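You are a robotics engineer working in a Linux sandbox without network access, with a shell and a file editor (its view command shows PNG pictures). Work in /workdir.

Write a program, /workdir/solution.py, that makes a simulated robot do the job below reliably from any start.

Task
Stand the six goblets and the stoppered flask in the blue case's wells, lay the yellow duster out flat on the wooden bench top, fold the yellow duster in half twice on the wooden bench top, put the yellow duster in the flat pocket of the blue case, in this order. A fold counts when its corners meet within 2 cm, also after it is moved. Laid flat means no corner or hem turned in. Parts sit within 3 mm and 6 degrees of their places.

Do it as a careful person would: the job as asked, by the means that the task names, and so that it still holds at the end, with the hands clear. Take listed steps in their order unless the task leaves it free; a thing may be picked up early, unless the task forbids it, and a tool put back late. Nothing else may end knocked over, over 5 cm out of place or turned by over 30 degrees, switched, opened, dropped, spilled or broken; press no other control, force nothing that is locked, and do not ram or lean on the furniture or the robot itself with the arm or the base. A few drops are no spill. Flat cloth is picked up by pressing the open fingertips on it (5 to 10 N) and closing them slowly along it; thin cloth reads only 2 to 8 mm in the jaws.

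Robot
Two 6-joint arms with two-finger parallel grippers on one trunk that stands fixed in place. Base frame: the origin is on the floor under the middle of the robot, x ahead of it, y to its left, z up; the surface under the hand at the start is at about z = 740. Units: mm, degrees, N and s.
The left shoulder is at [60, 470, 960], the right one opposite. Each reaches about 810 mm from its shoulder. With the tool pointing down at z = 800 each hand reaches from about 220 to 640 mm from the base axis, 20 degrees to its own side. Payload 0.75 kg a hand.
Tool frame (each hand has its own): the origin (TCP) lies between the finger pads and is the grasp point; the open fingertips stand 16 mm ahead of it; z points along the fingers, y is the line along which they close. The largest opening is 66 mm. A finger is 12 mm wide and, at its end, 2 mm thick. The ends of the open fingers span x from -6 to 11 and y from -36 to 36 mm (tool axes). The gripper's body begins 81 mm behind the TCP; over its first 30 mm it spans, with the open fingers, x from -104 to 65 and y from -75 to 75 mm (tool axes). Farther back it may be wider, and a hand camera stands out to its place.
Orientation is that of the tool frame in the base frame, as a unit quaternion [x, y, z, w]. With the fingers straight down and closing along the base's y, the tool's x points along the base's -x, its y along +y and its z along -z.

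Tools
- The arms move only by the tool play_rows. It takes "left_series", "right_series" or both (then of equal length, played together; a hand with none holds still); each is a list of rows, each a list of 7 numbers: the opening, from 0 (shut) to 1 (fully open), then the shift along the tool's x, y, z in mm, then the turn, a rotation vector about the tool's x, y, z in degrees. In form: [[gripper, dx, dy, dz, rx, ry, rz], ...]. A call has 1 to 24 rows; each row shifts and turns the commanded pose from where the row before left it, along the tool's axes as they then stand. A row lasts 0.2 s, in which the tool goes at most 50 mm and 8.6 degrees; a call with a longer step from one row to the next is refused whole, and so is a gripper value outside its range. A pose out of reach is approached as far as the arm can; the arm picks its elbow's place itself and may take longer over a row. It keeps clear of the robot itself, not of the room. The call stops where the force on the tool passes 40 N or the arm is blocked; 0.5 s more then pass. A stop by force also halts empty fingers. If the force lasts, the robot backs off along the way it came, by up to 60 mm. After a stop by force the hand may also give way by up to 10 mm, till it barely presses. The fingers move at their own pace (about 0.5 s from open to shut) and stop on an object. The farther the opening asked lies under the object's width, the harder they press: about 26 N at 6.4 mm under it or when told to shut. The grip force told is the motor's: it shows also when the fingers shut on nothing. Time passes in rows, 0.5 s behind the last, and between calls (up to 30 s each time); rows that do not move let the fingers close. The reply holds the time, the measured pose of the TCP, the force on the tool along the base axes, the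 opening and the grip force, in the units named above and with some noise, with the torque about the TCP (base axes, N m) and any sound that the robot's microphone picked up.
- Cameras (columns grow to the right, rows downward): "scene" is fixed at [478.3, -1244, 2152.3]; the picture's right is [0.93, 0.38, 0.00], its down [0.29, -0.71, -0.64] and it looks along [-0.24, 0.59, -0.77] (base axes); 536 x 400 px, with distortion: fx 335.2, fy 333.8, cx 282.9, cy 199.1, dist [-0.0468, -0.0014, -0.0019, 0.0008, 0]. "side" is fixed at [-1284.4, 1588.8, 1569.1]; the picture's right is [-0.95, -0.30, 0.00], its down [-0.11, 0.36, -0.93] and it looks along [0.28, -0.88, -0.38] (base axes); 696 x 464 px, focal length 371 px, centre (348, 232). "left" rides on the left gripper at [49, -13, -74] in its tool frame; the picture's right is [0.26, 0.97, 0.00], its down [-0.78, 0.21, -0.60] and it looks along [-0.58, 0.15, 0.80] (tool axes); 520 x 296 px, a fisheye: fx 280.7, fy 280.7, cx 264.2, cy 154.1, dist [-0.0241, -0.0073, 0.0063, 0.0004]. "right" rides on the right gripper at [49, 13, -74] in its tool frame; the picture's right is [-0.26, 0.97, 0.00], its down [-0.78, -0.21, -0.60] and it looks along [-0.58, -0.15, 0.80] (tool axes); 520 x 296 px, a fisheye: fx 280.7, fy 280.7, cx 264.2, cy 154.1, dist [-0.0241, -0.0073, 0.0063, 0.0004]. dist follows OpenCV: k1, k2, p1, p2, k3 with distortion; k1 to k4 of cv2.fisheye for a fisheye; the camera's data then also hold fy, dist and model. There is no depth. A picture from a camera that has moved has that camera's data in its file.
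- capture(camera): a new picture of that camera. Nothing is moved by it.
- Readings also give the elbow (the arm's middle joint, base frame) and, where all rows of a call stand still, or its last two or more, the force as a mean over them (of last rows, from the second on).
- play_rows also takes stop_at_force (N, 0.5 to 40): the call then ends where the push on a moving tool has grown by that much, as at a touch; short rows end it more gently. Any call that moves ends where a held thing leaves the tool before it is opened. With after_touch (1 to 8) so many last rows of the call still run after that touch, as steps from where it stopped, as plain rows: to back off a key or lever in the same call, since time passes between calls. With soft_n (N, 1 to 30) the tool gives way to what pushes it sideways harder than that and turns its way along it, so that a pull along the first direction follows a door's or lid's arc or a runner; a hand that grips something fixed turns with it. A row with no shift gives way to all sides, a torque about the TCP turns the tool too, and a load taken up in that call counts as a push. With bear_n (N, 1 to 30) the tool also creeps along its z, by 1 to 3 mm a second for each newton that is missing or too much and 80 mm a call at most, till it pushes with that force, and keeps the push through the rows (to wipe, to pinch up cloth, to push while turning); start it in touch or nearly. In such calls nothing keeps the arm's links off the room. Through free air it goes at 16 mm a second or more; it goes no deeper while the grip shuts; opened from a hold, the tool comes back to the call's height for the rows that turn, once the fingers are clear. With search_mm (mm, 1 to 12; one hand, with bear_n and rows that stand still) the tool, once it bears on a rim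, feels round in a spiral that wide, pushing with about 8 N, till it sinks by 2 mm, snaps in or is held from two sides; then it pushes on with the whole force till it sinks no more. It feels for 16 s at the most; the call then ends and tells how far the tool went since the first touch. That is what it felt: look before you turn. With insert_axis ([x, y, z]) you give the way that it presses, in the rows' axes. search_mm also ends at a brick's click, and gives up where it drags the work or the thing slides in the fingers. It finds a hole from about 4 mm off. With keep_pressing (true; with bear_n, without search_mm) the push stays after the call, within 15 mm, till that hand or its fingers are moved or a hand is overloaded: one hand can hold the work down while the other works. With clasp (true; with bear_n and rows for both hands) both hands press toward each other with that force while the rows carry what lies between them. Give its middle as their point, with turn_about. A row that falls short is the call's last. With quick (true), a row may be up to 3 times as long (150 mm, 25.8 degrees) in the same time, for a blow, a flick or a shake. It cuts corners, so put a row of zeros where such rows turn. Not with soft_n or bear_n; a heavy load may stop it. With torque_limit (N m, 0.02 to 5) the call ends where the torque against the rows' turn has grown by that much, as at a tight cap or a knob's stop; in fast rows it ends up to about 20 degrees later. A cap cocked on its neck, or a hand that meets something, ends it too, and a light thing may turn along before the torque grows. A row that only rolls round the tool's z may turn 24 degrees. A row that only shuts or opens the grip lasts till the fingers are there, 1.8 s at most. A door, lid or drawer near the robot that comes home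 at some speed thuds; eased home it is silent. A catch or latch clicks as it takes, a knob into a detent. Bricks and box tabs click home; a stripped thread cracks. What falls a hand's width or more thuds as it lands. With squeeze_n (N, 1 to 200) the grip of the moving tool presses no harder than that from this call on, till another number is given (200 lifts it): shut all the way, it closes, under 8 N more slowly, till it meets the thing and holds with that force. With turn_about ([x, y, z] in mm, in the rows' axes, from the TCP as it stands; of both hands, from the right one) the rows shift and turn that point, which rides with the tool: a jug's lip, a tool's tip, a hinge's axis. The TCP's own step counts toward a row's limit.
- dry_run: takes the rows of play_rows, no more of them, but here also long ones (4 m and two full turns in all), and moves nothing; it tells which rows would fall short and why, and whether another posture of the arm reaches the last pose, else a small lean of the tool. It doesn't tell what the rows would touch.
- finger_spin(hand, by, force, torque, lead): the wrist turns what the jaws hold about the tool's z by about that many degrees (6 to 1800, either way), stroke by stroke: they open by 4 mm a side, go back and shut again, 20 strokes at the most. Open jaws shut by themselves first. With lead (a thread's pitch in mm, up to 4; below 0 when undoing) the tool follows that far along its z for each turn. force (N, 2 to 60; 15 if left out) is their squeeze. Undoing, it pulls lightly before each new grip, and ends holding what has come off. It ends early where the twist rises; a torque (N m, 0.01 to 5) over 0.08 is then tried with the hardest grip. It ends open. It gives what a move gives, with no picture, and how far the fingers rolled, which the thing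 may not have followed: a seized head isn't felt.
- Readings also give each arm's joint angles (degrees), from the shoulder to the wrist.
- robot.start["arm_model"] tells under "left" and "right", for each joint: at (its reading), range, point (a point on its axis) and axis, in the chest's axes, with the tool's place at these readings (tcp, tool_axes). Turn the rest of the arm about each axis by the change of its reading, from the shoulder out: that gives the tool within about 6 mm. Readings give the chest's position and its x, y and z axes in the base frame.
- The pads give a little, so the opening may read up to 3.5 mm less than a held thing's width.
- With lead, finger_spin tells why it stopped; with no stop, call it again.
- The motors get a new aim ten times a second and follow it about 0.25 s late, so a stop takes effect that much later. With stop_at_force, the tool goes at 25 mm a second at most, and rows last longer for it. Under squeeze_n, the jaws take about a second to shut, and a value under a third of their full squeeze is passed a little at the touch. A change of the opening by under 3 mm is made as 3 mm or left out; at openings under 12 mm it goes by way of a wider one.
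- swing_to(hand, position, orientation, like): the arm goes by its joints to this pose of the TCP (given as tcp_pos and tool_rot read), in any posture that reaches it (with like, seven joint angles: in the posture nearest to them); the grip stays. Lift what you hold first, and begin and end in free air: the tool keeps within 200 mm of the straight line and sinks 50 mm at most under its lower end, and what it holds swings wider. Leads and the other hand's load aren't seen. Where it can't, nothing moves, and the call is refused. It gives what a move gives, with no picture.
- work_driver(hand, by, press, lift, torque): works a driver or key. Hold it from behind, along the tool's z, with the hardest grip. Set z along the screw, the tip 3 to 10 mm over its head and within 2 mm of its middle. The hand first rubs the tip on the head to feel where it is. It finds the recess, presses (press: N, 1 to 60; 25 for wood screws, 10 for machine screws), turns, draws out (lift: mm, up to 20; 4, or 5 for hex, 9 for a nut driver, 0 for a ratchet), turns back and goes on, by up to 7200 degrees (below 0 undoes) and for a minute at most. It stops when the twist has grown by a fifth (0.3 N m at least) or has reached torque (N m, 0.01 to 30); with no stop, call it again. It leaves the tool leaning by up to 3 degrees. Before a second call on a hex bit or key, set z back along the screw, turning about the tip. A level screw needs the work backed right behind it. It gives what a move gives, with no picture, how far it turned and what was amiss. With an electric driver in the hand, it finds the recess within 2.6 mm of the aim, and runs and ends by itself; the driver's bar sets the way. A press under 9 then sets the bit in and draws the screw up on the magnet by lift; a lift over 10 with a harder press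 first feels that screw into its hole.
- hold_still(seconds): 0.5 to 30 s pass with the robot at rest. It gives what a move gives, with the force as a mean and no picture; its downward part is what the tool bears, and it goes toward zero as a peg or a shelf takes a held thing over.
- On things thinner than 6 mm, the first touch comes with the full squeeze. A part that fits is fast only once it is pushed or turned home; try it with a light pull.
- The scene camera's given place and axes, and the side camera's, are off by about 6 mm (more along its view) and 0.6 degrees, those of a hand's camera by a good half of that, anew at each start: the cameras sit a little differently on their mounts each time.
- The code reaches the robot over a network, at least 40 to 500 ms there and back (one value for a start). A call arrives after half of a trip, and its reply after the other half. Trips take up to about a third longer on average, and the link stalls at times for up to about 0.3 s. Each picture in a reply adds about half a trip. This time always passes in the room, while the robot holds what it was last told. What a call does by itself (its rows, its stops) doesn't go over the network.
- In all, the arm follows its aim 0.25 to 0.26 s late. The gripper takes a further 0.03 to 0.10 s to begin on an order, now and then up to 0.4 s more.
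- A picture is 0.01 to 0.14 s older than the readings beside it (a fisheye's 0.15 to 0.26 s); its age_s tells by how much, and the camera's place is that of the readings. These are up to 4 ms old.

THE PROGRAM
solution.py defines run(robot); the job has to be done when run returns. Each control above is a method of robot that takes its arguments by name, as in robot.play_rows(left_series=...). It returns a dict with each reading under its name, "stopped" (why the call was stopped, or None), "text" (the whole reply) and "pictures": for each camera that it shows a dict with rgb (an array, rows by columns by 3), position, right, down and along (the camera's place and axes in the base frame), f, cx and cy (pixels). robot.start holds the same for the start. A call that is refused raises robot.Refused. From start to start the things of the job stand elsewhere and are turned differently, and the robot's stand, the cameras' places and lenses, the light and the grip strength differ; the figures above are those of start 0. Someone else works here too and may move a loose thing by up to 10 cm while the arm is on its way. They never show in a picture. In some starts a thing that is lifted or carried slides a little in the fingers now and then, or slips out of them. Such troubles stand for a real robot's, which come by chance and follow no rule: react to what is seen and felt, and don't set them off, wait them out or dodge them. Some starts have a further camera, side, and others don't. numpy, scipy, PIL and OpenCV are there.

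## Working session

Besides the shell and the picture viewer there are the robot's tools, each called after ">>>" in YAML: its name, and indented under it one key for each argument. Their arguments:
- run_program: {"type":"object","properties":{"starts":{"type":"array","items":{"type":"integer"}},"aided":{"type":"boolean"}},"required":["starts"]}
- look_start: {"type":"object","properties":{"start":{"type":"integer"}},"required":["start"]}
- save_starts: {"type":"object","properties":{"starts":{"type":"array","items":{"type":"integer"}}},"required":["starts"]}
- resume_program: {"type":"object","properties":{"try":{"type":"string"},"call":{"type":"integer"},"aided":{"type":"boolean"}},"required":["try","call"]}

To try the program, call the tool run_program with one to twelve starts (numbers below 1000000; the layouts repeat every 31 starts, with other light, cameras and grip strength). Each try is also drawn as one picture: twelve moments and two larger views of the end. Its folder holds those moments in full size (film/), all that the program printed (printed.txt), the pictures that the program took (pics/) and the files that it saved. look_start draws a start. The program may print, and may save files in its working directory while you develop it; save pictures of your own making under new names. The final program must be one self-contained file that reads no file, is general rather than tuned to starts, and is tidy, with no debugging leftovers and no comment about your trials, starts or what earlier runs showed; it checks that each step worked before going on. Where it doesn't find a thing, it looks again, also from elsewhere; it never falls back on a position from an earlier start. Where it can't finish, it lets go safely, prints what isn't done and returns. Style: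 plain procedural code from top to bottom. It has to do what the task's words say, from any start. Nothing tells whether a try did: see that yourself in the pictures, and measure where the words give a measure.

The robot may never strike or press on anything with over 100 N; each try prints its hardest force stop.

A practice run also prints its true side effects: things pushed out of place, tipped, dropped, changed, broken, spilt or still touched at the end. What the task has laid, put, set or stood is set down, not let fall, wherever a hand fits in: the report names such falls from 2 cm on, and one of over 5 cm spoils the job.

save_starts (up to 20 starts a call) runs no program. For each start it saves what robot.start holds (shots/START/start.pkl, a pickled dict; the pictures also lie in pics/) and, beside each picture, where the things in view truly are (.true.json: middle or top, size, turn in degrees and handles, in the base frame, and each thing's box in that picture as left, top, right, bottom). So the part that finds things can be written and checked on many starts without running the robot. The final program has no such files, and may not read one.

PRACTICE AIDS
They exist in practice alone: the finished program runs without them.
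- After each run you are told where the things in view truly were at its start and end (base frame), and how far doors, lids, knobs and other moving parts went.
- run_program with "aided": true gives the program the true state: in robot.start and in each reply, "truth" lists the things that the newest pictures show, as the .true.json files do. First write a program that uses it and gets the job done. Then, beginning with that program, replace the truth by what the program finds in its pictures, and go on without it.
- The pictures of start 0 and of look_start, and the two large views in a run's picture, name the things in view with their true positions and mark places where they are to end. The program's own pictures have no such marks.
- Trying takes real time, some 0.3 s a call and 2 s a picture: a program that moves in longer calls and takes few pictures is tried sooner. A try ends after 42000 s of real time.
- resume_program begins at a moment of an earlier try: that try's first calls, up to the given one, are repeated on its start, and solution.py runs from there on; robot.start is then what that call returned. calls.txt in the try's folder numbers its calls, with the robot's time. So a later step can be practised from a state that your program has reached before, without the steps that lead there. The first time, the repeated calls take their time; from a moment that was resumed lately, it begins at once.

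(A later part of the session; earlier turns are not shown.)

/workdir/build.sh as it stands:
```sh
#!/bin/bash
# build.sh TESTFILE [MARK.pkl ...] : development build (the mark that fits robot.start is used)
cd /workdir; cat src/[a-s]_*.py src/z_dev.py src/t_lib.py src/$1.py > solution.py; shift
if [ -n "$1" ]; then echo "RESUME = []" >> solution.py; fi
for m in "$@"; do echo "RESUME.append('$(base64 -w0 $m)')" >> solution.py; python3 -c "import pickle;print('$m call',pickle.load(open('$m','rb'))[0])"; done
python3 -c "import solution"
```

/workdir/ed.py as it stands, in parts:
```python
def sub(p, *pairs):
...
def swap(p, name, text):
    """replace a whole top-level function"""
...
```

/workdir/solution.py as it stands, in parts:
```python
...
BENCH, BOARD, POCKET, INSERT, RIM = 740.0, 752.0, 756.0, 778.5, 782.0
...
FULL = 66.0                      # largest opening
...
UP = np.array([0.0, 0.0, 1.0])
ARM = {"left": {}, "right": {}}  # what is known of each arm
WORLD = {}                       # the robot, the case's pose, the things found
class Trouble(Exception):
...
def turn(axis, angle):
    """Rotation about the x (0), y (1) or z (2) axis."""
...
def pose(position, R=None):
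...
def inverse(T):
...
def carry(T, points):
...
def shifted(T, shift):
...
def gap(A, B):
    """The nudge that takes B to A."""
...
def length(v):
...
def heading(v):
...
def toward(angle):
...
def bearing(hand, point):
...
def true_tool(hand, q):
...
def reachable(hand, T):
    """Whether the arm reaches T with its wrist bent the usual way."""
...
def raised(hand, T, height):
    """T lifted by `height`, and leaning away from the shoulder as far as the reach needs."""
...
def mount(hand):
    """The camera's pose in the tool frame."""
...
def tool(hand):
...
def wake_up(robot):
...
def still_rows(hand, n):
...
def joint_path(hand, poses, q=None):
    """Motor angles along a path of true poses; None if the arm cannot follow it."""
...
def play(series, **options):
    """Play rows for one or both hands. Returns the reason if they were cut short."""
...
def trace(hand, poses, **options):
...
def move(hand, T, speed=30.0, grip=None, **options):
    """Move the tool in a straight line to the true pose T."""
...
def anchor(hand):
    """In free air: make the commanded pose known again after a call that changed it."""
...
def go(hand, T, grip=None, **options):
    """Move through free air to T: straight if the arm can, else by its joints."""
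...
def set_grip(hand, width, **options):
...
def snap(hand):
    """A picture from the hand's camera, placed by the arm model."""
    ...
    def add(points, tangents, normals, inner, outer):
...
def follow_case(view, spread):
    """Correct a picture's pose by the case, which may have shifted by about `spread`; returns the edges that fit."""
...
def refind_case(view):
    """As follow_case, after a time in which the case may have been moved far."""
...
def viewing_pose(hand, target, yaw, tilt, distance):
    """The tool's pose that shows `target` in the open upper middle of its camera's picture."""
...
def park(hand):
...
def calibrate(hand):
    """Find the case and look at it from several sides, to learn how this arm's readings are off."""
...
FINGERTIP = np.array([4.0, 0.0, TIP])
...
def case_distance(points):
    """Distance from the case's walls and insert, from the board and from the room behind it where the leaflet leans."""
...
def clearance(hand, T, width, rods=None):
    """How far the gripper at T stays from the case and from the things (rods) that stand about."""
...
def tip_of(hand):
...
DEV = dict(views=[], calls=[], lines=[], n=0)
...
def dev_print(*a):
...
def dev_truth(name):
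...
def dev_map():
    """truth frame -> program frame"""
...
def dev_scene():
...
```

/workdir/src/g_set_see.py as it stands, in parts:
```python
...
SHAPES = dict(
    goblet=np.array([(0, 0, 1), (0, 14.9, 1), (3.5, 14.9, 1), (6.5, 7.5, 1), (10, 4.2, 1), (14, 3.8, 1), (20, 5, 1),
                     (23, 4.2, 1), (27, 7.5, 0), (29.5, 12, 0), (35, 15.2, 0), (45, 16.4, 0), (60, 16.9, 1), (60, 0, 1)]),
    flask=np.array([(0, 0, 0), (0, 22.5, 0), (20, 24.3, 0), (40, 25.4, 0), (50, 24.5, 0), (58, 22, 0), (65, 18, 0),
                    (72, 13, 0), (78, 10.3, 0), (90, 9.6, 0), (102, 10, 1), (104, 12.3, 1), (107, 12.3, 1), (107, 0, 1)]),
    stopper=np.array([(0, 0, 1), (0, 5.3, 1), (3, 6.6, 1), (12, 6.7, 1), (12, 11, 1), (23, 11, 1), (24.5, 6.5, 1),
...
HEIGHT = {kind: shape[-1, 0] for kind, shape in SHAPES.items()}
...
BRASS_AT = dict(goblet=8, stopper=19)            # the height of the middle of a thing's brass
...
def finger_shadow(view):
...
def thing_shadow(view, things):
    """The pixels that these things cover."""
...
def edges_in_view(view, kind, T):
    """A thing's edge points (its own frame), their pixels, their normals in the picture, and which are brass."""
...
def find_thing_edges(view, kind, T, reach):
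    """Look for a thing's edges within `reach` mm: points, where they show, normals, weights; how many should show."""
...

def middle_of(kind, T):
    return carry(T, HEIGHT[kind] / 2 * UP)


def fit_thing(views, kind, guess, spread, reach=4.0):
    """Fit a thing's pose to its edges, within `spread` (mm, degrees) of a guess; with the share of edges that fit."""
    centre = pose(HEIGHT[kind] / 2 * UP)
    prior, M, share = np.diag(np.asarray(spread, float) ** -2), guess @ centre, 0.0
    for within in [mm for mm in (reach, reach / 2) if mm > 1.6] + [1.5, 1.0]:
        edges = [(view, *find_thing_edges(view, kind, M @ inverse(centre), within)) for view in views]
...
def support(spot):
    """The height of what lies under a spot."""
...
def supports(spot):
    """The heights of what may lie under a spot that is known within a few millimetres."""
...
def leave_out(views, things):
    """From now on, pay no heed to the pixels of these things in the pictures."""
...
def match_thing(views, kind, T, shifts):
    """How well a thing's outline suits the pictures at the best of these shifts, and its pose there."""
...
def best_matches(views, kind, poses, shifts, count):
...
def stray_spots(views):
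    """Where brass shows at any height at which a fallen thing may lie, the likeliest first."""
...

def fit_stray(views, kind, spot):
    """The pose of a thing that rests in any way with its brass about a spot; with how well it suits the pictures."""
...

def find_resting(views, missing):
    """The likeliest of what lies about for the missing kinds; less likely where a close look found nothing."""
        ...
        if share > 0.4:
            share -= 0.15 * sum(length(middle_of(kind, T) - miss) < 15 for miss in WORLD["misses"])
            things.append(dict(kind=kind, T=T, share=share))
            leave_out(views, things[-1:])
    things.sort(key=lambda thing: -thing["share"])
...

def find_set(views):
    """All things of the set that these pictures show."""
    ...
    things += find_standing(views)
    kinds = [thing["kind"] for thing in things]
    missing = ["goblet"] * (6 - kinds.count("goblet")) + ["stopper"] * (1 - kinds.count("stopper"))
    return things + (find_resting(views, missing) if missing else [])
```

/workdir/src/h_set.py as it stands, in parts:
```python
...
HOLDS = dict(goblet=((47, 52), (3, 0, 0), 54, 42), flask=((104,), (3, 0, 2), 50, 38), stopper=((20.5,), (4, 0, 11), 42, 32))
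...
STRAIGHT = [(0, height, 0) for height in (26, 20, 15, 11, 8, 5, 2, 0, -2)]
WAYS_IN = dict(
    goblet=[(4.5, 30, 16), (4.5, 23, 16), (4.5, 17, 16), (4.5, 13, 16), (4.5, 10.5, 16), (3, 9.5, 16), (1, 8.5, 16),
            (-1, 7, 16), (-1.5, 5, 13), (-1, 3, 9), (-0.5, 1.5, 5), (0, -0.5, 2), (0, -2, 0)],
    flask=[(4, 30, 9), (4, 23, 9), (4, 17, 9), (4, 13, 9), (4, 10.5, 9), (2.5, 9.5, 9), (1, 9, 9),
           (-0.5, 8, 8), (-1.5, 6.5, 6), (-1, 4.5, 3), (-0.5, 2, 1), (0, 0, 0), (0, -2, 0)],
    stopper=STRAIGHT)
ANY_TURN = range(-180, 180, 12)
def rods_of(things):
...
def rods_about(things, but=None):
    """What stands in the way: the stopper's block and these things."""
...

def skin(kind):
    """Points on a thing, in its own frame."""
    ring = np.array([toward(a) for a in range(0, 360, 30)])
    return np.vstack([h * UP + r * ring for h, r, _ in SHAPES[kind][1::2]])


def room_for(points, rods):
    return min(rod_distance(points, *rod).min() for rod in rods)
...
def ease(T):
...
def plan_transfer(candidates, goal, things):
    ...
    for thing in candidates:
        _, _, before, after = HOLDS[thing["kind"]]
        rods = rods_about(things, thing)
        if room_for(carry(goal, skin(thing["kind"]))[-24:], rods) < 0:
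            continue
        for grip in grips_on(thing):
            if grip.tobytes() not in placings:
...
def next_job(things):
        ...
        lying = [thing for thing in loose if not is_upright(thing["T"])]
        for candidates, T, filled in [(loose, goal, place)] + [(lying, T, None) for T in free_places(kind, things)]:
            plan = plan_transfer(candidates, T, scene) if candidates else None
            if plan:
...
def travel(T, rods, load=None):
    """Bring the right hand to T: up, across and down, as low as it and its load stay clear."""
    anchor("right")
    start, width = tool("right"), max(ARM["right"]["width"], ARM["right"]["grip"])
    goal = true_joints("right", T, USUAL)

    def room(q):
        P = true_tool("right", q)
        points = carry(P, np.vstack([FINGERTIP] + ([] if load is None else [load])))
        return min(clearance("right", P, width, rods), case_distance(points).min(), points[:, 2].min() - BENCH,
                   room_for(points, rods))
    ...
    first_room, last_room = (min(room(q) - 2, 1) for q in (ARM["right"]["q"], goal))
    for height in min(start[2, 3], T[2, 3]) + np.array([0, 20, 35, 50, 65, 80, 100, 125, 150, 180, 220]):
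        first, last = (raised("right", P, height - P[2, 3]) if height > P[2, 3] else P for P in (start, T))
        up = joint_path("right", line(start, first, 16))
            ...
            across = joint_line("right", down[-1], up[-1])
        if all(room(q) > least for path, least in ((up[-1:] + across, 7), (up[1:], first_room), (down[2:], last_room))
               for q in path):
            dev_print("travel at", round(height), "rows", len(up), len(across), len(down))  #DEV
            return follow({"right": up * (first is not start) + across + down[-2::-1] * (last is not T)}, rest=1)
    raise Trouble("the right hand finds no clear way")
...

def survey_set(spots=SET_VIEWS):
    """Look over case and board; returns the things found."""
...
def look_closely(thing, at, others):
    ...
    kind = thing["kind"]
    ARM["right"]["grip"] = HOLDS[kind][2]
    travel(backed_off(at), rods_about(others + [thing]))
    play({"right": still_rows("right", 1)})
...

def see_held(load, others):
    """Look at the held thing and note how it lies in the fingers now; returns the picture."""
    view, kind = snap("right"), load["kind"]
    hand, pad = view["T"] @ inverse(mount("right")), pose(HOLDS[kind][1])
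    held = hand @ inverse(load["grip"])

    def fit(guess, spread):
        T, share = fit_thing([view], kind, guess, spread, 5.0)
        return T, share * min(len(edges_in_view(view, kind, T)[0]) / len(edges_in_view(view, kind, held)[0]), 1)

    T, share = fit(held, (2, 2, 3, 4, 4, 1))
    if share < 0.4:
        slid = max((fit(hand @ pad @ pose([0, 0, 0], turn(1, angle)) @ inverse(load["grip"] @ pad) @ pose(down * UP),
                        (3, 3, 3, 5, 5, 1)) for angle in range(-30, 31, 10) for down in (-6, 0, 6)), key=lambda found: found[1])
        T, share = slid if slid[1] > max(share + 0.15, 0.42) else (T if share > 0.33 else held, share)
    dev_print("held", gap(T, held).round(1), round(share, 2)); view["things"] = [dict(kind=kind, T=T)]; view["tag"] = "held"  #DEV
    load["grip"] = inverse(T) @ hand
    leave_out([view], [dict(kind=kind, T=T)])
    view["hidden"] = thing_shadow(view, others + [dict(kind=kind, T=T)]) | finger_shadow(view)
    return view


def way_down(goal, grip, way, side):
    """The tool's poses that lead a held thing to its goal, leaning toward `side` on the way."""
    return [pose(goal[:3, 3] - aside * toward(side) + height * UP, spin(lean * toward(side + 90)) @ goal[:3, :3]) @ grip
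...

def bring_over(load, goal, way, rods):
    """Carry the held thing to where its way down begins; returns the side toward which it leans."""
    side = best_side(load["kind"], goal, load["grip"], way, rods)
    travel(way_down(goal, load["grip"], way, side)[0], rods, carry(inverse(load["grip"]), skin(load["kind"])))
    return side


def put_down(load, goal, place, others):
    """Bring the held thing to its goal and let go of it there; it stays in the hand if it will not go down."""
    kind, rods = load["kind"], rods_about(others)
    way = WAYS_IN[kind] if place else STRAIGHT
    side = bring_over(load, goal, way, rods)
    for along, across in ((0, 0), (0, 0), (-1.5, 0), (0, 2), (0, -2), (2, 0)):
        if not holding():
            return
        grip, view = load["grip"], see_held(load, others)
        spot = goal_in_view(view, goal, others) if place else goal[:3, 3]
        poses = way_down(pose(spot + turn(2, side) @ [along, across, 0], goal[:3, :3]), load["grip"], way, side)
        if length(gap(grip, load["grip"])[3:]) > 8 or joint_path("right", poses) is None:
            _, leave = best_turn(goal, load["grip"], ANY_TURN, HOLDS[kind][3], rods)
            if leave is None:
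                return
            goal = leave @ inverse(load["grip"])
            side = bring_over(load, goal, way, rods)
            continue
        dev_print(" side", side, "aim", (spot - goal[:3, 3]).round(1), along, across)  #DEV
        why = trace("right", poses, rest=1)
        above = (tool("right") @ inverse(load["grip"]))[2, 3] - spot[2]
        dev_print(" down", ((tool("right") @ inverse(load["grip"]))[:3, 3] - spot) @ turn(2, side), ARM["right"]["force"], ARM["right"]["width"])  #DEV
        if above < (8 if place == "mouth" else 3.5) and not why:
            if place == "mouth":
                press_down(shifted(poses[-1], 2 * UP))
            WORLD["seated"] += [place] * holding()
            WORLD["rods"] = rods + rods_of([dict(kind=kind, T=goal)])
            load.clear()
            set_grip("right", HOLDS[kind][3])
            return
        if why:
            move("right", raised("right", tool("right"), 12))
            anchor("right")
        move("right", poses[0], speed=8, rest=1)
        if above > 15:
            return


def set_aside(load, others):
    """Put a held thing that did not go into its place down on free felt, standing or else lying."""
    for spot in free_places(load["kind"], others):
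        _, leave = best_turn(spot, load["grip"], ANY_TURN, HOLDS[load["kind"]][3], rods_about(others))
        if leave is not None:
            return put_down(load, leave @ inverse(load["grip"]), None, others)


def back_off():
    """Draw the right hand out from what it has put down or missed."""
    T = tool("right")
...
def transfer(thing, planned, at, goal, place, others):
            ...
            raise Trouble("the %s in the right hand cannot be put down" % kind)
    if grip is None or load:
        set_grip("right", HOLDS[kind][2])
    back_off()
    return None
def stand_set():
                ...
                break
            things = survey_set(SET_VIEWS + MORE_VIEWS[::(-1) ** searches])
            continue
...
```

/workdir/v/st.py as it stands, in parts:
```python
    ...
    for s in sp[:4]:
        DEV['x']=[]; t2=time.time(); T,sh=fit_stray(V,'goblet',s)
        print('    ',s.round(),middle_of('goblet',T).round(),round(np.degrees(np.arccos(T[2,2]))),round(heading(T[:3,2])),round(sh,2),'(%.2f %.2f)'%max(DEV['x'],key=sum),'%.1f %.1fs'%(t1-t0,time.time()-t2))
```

```bash
cd /workdir; python3 - <<'E'
from ed import *
G='src/g_set_see.py'; H='src/h_set.py'
swap(G,'fit_stray','''def rests_plausibly(kind, T):
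    """Whether a thing at T is neither sunk into what lies under it, but for a well's depth, nor afloat."""
    gaps = [point[2] - min(supports(point)) + 7 * (support(point) == INSERT) for point in carry(T, skin(kind))[::2]]
    return -5 < min(gaps) < 17


def fit_stray(views, kind, spot):
    """The pose of a thing that rests in any way with its brass about a spot; with how well it suits the pictures."""
    shifts, fits = np.array(list(product(range(-9, 10, 3), repeat=3))), [(None, 0.0)]
    poses = [pose(spot, turn(2, yaw) @ turn(1, tilt)) @ pose(-BRASS_AT[kind] * UP)
             for yaw, tilt in [(0, 0), (0, 180), *product(range(0, 360, 15), (55, 72, 90, 112))]]
    for _, T in best_matches(views, kind, poses, shifts, 10):
        T, share = fit_thing(views, kind, T, (5, 5, 5, 8, 8, 10))
        if rests_plausibly(kind, T):
            fits.append((T, (share + np.mean([match_thing([view], kind, T, shifts / 6)[0] for view in views])) / 2))
    T, merit = max(fits, key=lambda fit: fit[1])
    dev_print("  stray", kind, spot.round(), T is not None and (middle_of(kind, T).round(), round(np.degrees(np.arccos(T[2, 2]))), round(heading(T[:3, 2]))), round(merit, 2))  #DEV
    return T, merit


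def in_vain(kind, T):
    """How often a close look has found nothing where this thing is thought to be."""
    return sum(length(middle_of(kind, T) - miss) < 15 for miss in WORLD["misses"])


def find_strays(views, kind):
    """Poses in which a missing thing may lie, the likeliest first."""
    fits = [fit_stray(views, kind, spot) for spot in stray_spots(views)[:8]]
    fits = [(T, merit - 0.1 * in_vain(kind, T)) for T, merit in fits if T is not None]
    return [T for T, merit in sorted(fits, key=lambda fit: -fit[1]) if merit > 0.17]
''')
sub(G,('''            share -= 0.15 * sum(length(middle_of(kind, T) - miss) < 15 for miss in WORLD["misses"])
            things.append(dict(kind=kind, T=T, share=share))
''','''            things.append(dict(kind=kind, T=T, share=share - 0.15 * in_vain(kind, T)))
'''),
('''def middle_of(kind, T):
    return carry(T, HEIGHT[kind] / 2 * UP)
''','''def middle_of(kind, T):
    return carry(T, HEIGHT[kind] / 2 * UP)


def skin(kind):
    """Points on a thing, in its own frame."""
    ring = np.array([toward(a) for a in range(0, 360, 30)])
    return np.vstack([h * UP + r * ring for h, r, _ in SHAPES[kind][1::2]])
'''),
('''def find_set(views):''','''def missing_from(things):
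    kinds = [thing["kind"] for thing in things]
    return ["goblet"] * (6 - kinds.count("goblet")) + ["stopper"] * (1 - kinds.count("stopper"))


def find_set(views):'''),
('''    kinds = [thing["kind"] for thing in things]
    missing = ["goblet"] * (6 - kinds.count("goblet")) + ["stopper"] * (1 - kinds.count("stopper"))
    return things + (find_resting(views, missing) if missing else [])
''','''    return things + (find_resting(views, missing_from(things)) if missing_from(things) else [])
'''))
sub(H,('''def skin(kind):
    """Points on a thing, in its own frame."""
    ring = np.array([toward(a) for a in range(0, 360, 30)])
    return np.vstack([h * UP + r * ring for h, r, _ in SHAPES[kind][1::2]])


''','''def lies_in_case(thing):
    return not is_upright(thing["T"]) and any(support(point) > BOARD for point in carry(thing["T"], skin(thing["kind"])))


def opening_for(thing):
    """How wide the fingers open to take a thing."""
    return HOLDS[thing["kind"]][2] - 9 * (not is_upright(thing["T"]))


'''),
('''        _, _, before, after = HOLDS[thing["kind"]]
        rods = rods_about(things, thing)
        if room_for(carry(goal, skin(thing["kind"]))[-24:], rods) < 0:
            continue
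''','''        before, after, rods = opening_for(thing), HOLDS[thing["kind"]][3], rods_about(things, thing)
        fallen = rods_about([other for other in things if not is_upright(other["T"])], thing)
        placed = carry(goal, skin(thing["kind"]))
        if room_for(placed[-24:], rods) < 0 or room_for(placed, fallen) < 3:
            continue
'''),
('''        for candidates, T, filled in [(loose, goal, place)] + [(lying, T, None) for T in free_places(kind, things)]:
''','''        urgent, asides = [thing for thing in lying if lies_in_case(thing)], free_places(kind, things)
        for candidates, T, filled in ([(urgent, goal, place)] + [(urgent, T, None) for T in asides]
                                      + [(loose, goal, place)] + [(lying, T, None) for T in asides]):
'''),
('''    """Bring the right hand to T: up, across and down, as low as it and its load stay clear."""''',
 '''    """Bring the right hand to T: up, across and down, as low as it and its load stay clear, if possible even should
    the load slide down in the fingers."""'''),
('''    def room(q):
        P = true_tool("right", q)
        points = carry(P, np.vstack([FINGERTIP] + ([] if load is None else [load])))
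''','''    def room(q, sag=0):
        P = true_tool("right", q)
        points = carry(P, np.vstack([FINGERTIP] + ([] if load is None else [load, load + sag * UP])))
'''),
('''    for height in min(start[2, 3], T[2, 3]) + np.array([0, 20, 35, 50, 65, 80, 100, 125, 150, 180, 220]):
''','''    heights = min(start[2, 3], T[2, 3]) + np.array([0, 20, 35, 50, 65, 80, 100, 125, 150, 180, 220])
    for sag, height in product((0,) if load is None else (20, 0), heights):
'''),
('''        if all(room(q) > least for path, least in ((up[-1:] + across, 7), (up[1:], first_room), (down[2:], last_room))
               for q in path):
            dev_print("travel at", round(height), "rows", len(up), len(across), len(down))  #DEV
''','''        if (all(room(q, sag) > 7 for q in up[-1:] + across)
                and all(room(q) > least for path, least in ((up[1:], first_room), (down[2:], last_room)) for q in path)):
            dev_print("travel at", round(height), "sag", sag, "rows", len(up), len(across), len(down))  #DEV
'''),
('''    ARM["right"]["grip"] = HOLDS[kind][2]
    travel(backed_off''','''    ARM["right"]["grip"] = opening_for(thing)
    travel(backed_off'''),
('''    if grip is None or load:
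        set_grip("right", HOLDS[kind][2])
''','''    if grip is None or load:
        set_grip("right", opening_for(thing))
'''))
swap(H,'survey_set','''def viewpoint(spot, yaw, distance):
    """A pose from which the right camera shows a spot, as much from above as the arm can with ease."""
    poses = [viewing_pose("right", spot, yaw, tilt, distance) for tilt in range(-15, 45, 5)]
    return next((T for T in poses if ease(T) > -4), poses[-1])


def examine(kind, T, things):
    """Look closely from three sides for a thing that may lie at T; returns it in a list if it is there."""
    views = []
    for yaw in bearing("right", T[:3, 3]) + np.array([-55, 0, 55]):
        poses = (viewpoint(middle_of(kind, T), yaw, distance) for distance in range(190, 300, 20))
        at = next((P for P in poses if reachable("right", P) and clearance("right", P, FULL) > 18), None)
        if at is not None:
            travel(at, WORLD["rods"])
            play({"right": still_rows("right", 1)})
            views.append(snap("right"))
            views[-1]["tag"] = "close"  #DEV
            follow_case(views[-1], 0.3)
    leave_out(views, things)
    found, merit = fit_stray(views, kind, carry(T, BRASS_AT[kind] * UP)) if views else (None, 0)
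    for view in views: view["things"] = [dict(kind=kind, T=found)] * (found is not None); view["others"] = things  #DEV
    if merit > 0.36:
        return [dict(kind=kind, T=found, share=1.0)]
    WORLD["misses"].append(middle_of(kind, T))
    return []


def survey_set(spots=SET_VIEWS, sought=("goblet",)):
    """Look over case and board, and closely wherever a missing thing of the sought kinds may lie; returns all found."""
    views = []
    for frame, x, y, yaw, distance in spots:
        T = viewpoint(carry(WORLD[frame], [x, y, RIM]), yaw, distance)
        ARM["right"]["grip"] = FULL
        if views:
            go("right", T, rest=2)
        else:
            travel(T, WORLD.get("rods") or rods_about([]))
        views.append(snap("right"))
        views[-1]["tag"] = "set"  #DEV
        if len(views) == 1:
            refind_case(views[0])
        else:
            follow_case(views[-1], 0.3)
    things = find_set(views)
    WORLD["rods"] = rods_about(things)
    for kind in set(sought) & set(missing_from(things)):
        for T in find_strays(views, kind)[:3]:
            if kind in missing_from(things) and room_for(middle_of(kind, T)[None], WORLD["rods"]) > 0:
                things = things + examine(kind, T, things)
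                WORLD["rods"] = rods_about(things)
    for view in views: view["things"] = things  #DEV
    return things
''')
swap(H,'see_held','''def see_held(load, others):
    """Look at the held thing and note how it lies in the fingers now; returns the picture, or None if it does not show."""
    view, kind = snap("right"), load["kind"]
    hand = view["T"] @ inverse(mount("right"))
    held = hand @ inverse(load["grip"])

    def fit(guess, spread):
        T, share = fit_thing([view], kind, guess, spread, 5.0)
        return T, share * min(len(edges_in_view(view, kind, T)[0]) / len(edges_in_view(view, kind, held)[0]), 1)

    T, share = fit(held, (2, 2, 3, 4, 4, 1))
    if share < (0.35 if kind == "stopper" else 0.52):
        guesses = [hand @ pose(np.add(HOLDS[kind][1], (x, 0, z)), turn(1, angle) @ load["grip"][:3, :3].T) @ pose(-HOLDS[kind][0][0] * UP)
                   for angle, x, z in product(range(-63, 64, 9), range(-8, 9, 4), range(-16, 29, 4))]
        guesses.sort(key=lambda guess: -find_thing_edges(view, kind, guess, 2.0)[3].sum())
        slid = max((fit(guess, (3, 3, 3, 5, 5, 1)) for guess in guesses[:14]), key=lambda found: found[1])
        dev_print("slid?", round(share, 2), gap(slid[0], held).round(), round(slid[1], 2))  #DEV
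        T, share = slid if slid[1] > max(share + 0.18, 0.5) else (T if share > 0.33 else held, share)
    dev_print("held", gap(T, held).round(1), round(share, 2)); view["things"] = [dict(kind=kind, T=T)]; view["tag"] = "held"  #DEV
    load["grip"] = inverse(T) @ hand
    leave_out([view], [dict(kind=kind, T=T)])
    view["hidden"] = thing_shadow(view, others + [dict(kind=kind, T=T)]) | finger_shadow(view)
    return view if share > 0.17 else None
''')
swap(H,'bring_over','''def bring_over(load, goal, way, rods):
    """Carry the held thing to a little above where its way down begins; returns the side toward which it leans."""
    side = best_side(load["kind"], goal, load["grip"], way, rods)
    first = way_down(goal, load["grip"], way, side)[0]
    travel(raised("right", first, 22), rods, carry(inverse(load["grip"]), skin(load["kind"])))
    return side


def lower_by_touch():
    """Lower the right hand till what it holds bears on something, and let go."""
    anchor("right")
    height = support(tip_of("right")) + 10 - tip_of("right")[2]
    move("right", raised("right", tool("right"), height), speed=8, stop_at_force=12)
    set_grip("right", 46)
''')
swap(H,'put_down','''def put_down(load, goal, place, others):
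    """Bring the held thing to its goal and let go of it there; it stays in the hand if it will not go down."""
    kind, rods = load["kind"], rods_about(others)
    way, offsets = WAYS_IN[kind] if place else STRAIGHT, [(0, 0, 0), (0, 0, 0), (-1.5, 0, 0)]
    side = bring_over(load, goal, way, rods)
    for _ in range(9):
        if not holding() or not offsets:
            return
        grip, view = load["grip"], see_held(load, others)
        if view is None:
            if not place:
                lower_by_touch()
                load.clear()
            return
        spot = goal_in_view(view, goal, others) if place else goal[:3, 3]
        poses = way_down(pose(spot + turn(2, side) @ offsets[0], goal[:3, :3]), load["grip"], way, side)
        if length(gap(grip, load["grip"])[3:]) > 8 or joint_path("right", poses) is None:
            _, leave = best_turn(goal, load["grip"], ANY_TURN, HOLDS[kind][3], rods)
            if leave is None:
                return
            goal = leave @ inverse(load["grip"])
            side = bring_over(load, goal, way, rods)
            continue
        if length(gap(tool("right"), poses[0])[:3]) > 12:
            move("right", poses[0], speed=12, rest=1)
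            continue
        dev_print(" side", side, "aim", (spot - goal[:3, 3]).round(1), offsets[0])  #DEV
        why = trace("right", poses, rest=1)
        above = (tool("right") @ inverse(load["grip"]))[2, 3] - spot[2]
        dev_print(" down", ((tool("right") @ inverse(load["grip"]))[:3, 3] - spot) @ turn(2, side), ARM["right"]["force"], ARM["right"]["width"])  #DEV
        if above < (8 if place == "mouth" else 2.5 if place else 5) and not why:
            if place == "mouth":
                press_down(shifted(poses[-1], 2 * UP))
            WORLD["seated"] += [place] * holding()
            WORLD["rods"] = rods + rods_of([dict(kind=kind, T=goal)])
            load.clear()
            set_grip("right", HOLDS[kind][3])
            return
        if why:
            move("right", raised("right", tool("right"), 12))
            anchor("right")
        move("right", poses[0], speed=8, rest=1)
        offsets = offsets[1:] if above < 15 else []
''')
swap(H,'set_aside','''def set_aside(load, others):
    """Put a held thing that did not go into its place down on free felt, standing or else lying."""
    for spot in free_places(load["kind"], others):
        _, leave = best_turn(spot, load["grip"], ANY_TURN, HOLDS[load["kind"]][3], rods_about(others))
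        if leave is not None:
            put_down(load, leave @ inverse(load["grip"]), None, others)
            if load and holding():
                lower_by_touch()
            return load.clear()
''')
sub(H,('''        if view is None:
            if not place:
                lower_by_touch()
                load.clear()
            return
''','''        if view is None:
            return
'''),
('''            things = survey_set(SET_VIEWS + MORE_VIEWS[::(-1) ** searches])''','''            things = survey_set(SET_VIEWS + MORE_VIEWS[::(-1) ** searches], ("goblet", "stopper"))'''))
sub('src/i_run.py',('''        anchor("right")
        move("right", raised("right", tool("right"), BENCH + 5 - tip_of("right")[2]), speed=8, stop_at_force=14)
        set_grip("right", 46)
''','''        lower_by_touch()
'''))
E
cat > src/t_drop.py <<'E'
def main(robot):
    """Let some goblets fall over on purpose, in and beside the case, then do the set."""
    DEV["until"] = 1300
    wake_up(robot)
    park("left"); calibrate("right")
    rng = np.random.default_rng(int(abs(robot.start["left_tcp_pos"][0]) * 1000) % 100000)
    global put_down
    real, plan = put_down, {int(rng.integers(0, 3)), int(rng.integers(3, 6))}
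    count = [0]

    def faulty(load, goal, place, others):
        count[0] += 1
        if count[0] - 1 not in plan or not place or load["kind"] != "goblet":
            return real(load, goal, place, others)
        rods = rods_about(others)
        for _ in range(200):
            spot = carry(WORLD["case"], [rng.uniform(-60, 130), rng.uniform(-135, 70), 0]); spot[2] = max(supports(spot)) + 22
            if support(spot) == BOARD: spot[2] += 8
            G = pose(spot, turn(2, rng.uniform(0, 360)) @ turn(1, 42) @ turn(2, rng.uniform(0, 360)))
            T = G @ load["grip"]
            if ease(T) > -4 and reachable("right", backed_off(T)) and clearance("right", T, 50, rods) > 8 and room_for(carry(G, skin("goblet")), rods) > 12 and case_distance(carry(G, skin("goblet"))).min() > 4:
                break
        travel(T, rods, carry(inverse(load["grip"]), skin("goblet")))
        load.clear(); set_grip("right", 50); play({"right": still_rows("right", 5)})
        dev_scene(); dev_print("DROPPED at", carry(inverse(WORLD["case"]), spot).round(), [(np.round(carry(dev_map(), x["centre"])).tolist(), x["tilt"]) for x in dev_truth("small goblet") if x.get("tilt", 0) > 9])

    put_down = faulty
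    stand_set()
E
./build.sh t_drop; python3 names.py solution.py; cd v;  sed -i "s/DEV\['x'\]=\[\]; //; s/'(%.2f %.2f)'%max(DEV\['x'\],key=sum),//; s/        print('    ',s.round(),middle/        if T is not None: print('    ',s.round(),middle/" st.py; python3 st.py 082_start11:29 082_start3:50 082_start15:36 082_start15:71 036_start2:179
```

```text
unused: ['JOB', 'gripper_body']
twice: {'run'}
082_start11:29 [29, 30, 31, 32] true [((500, -159, 769), 90, 'blet')]
     [ 495. -181.  776.] [ 499. -158.  771.] 92 90 0.39 0.1 2.1s
     [ 499. -137.  776.] [ 500. -160.  777.] 86 -98 0.22 0.1 2.1s
     [ 689. -214.  752.] [ 704. -210.  774.] 56 -5 0.21 0.1 2.0s
     [ 668. -288.  764.] [ 698. -291.  771.] 55 -6 0.2 0.1 2.0s
082_start3:50 [50, 51, 52, 53] true [((525, -77, 792), 70, 'blet')]
     [544. -62. 800.] [558. -86. 796.] 110 -35 0.27 0.1 2.0s
     [ 595. -307.  752.] [ 622. -296.  770.] 54 0 0.24 0.1 2.0s
     [510. -90. 776.] [526. -77. 791.] 71 35 0.35 0.1 1.7s
082_start15:36 [36, 37, 38, 39] true [((529, -158, 789), 59, 'blet')]
     [ 513. -178.  788.] [ 528. -160.  789.] 59 59 0.57 0.1 2.3s
     [ 665. -341.  752.] [ 681. -352.  772.] 73 -30 0.21 0.1 2.1s
     [ 651. -305.  776.] [ 626. -315.  770.] 113 180 0.3 0.1 2.2s
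     [ 540. -138.  800.] [ 529. -159.  788.] 114 -127 0.29 0.1 2.3s
082_start15:71 [71, 72, 73, 74] true [((628, -81, 788), 82, 'blet'), ((664, -166, 756), 88, 'blet')]
     [ 665. -341.  752.] [ 682. -349.  766.] 55 -9 0.25 0.2 2.2s
     [ 656. -147.  776.] [ 636. -145.  757.] 115 -176 0.28 0.2 2.2s
     [646. -99. 776.] [627. -80. 789.] 82 125 0.42 0.2 2.1s
     [ 676. -119.  764.] [ 677. -129.  765.] 88 -62 0.21 0.2 2.2s
036_start2:179 [179, 180, 181, 182] true [((374, 6, 774), 90, 'blet'), ((567, -329, 751), 116, 'pper')]
     [ 567. -329.  752.] [ 591. -323.  755.] 95 -4 0.24 0.1 2.2s
     [378.  19. 800.] [369.   7. 786.] 111 -112 0.15 0.1 2.0s
     [ 573. -271.  764.] [ 544. -269.  781.] 50 -165 0.3 0.1 2.2s
     [ 607. -303.  752.] [ 591. -314.  755.] 88 -164 0.28 0.1 2.2s
```

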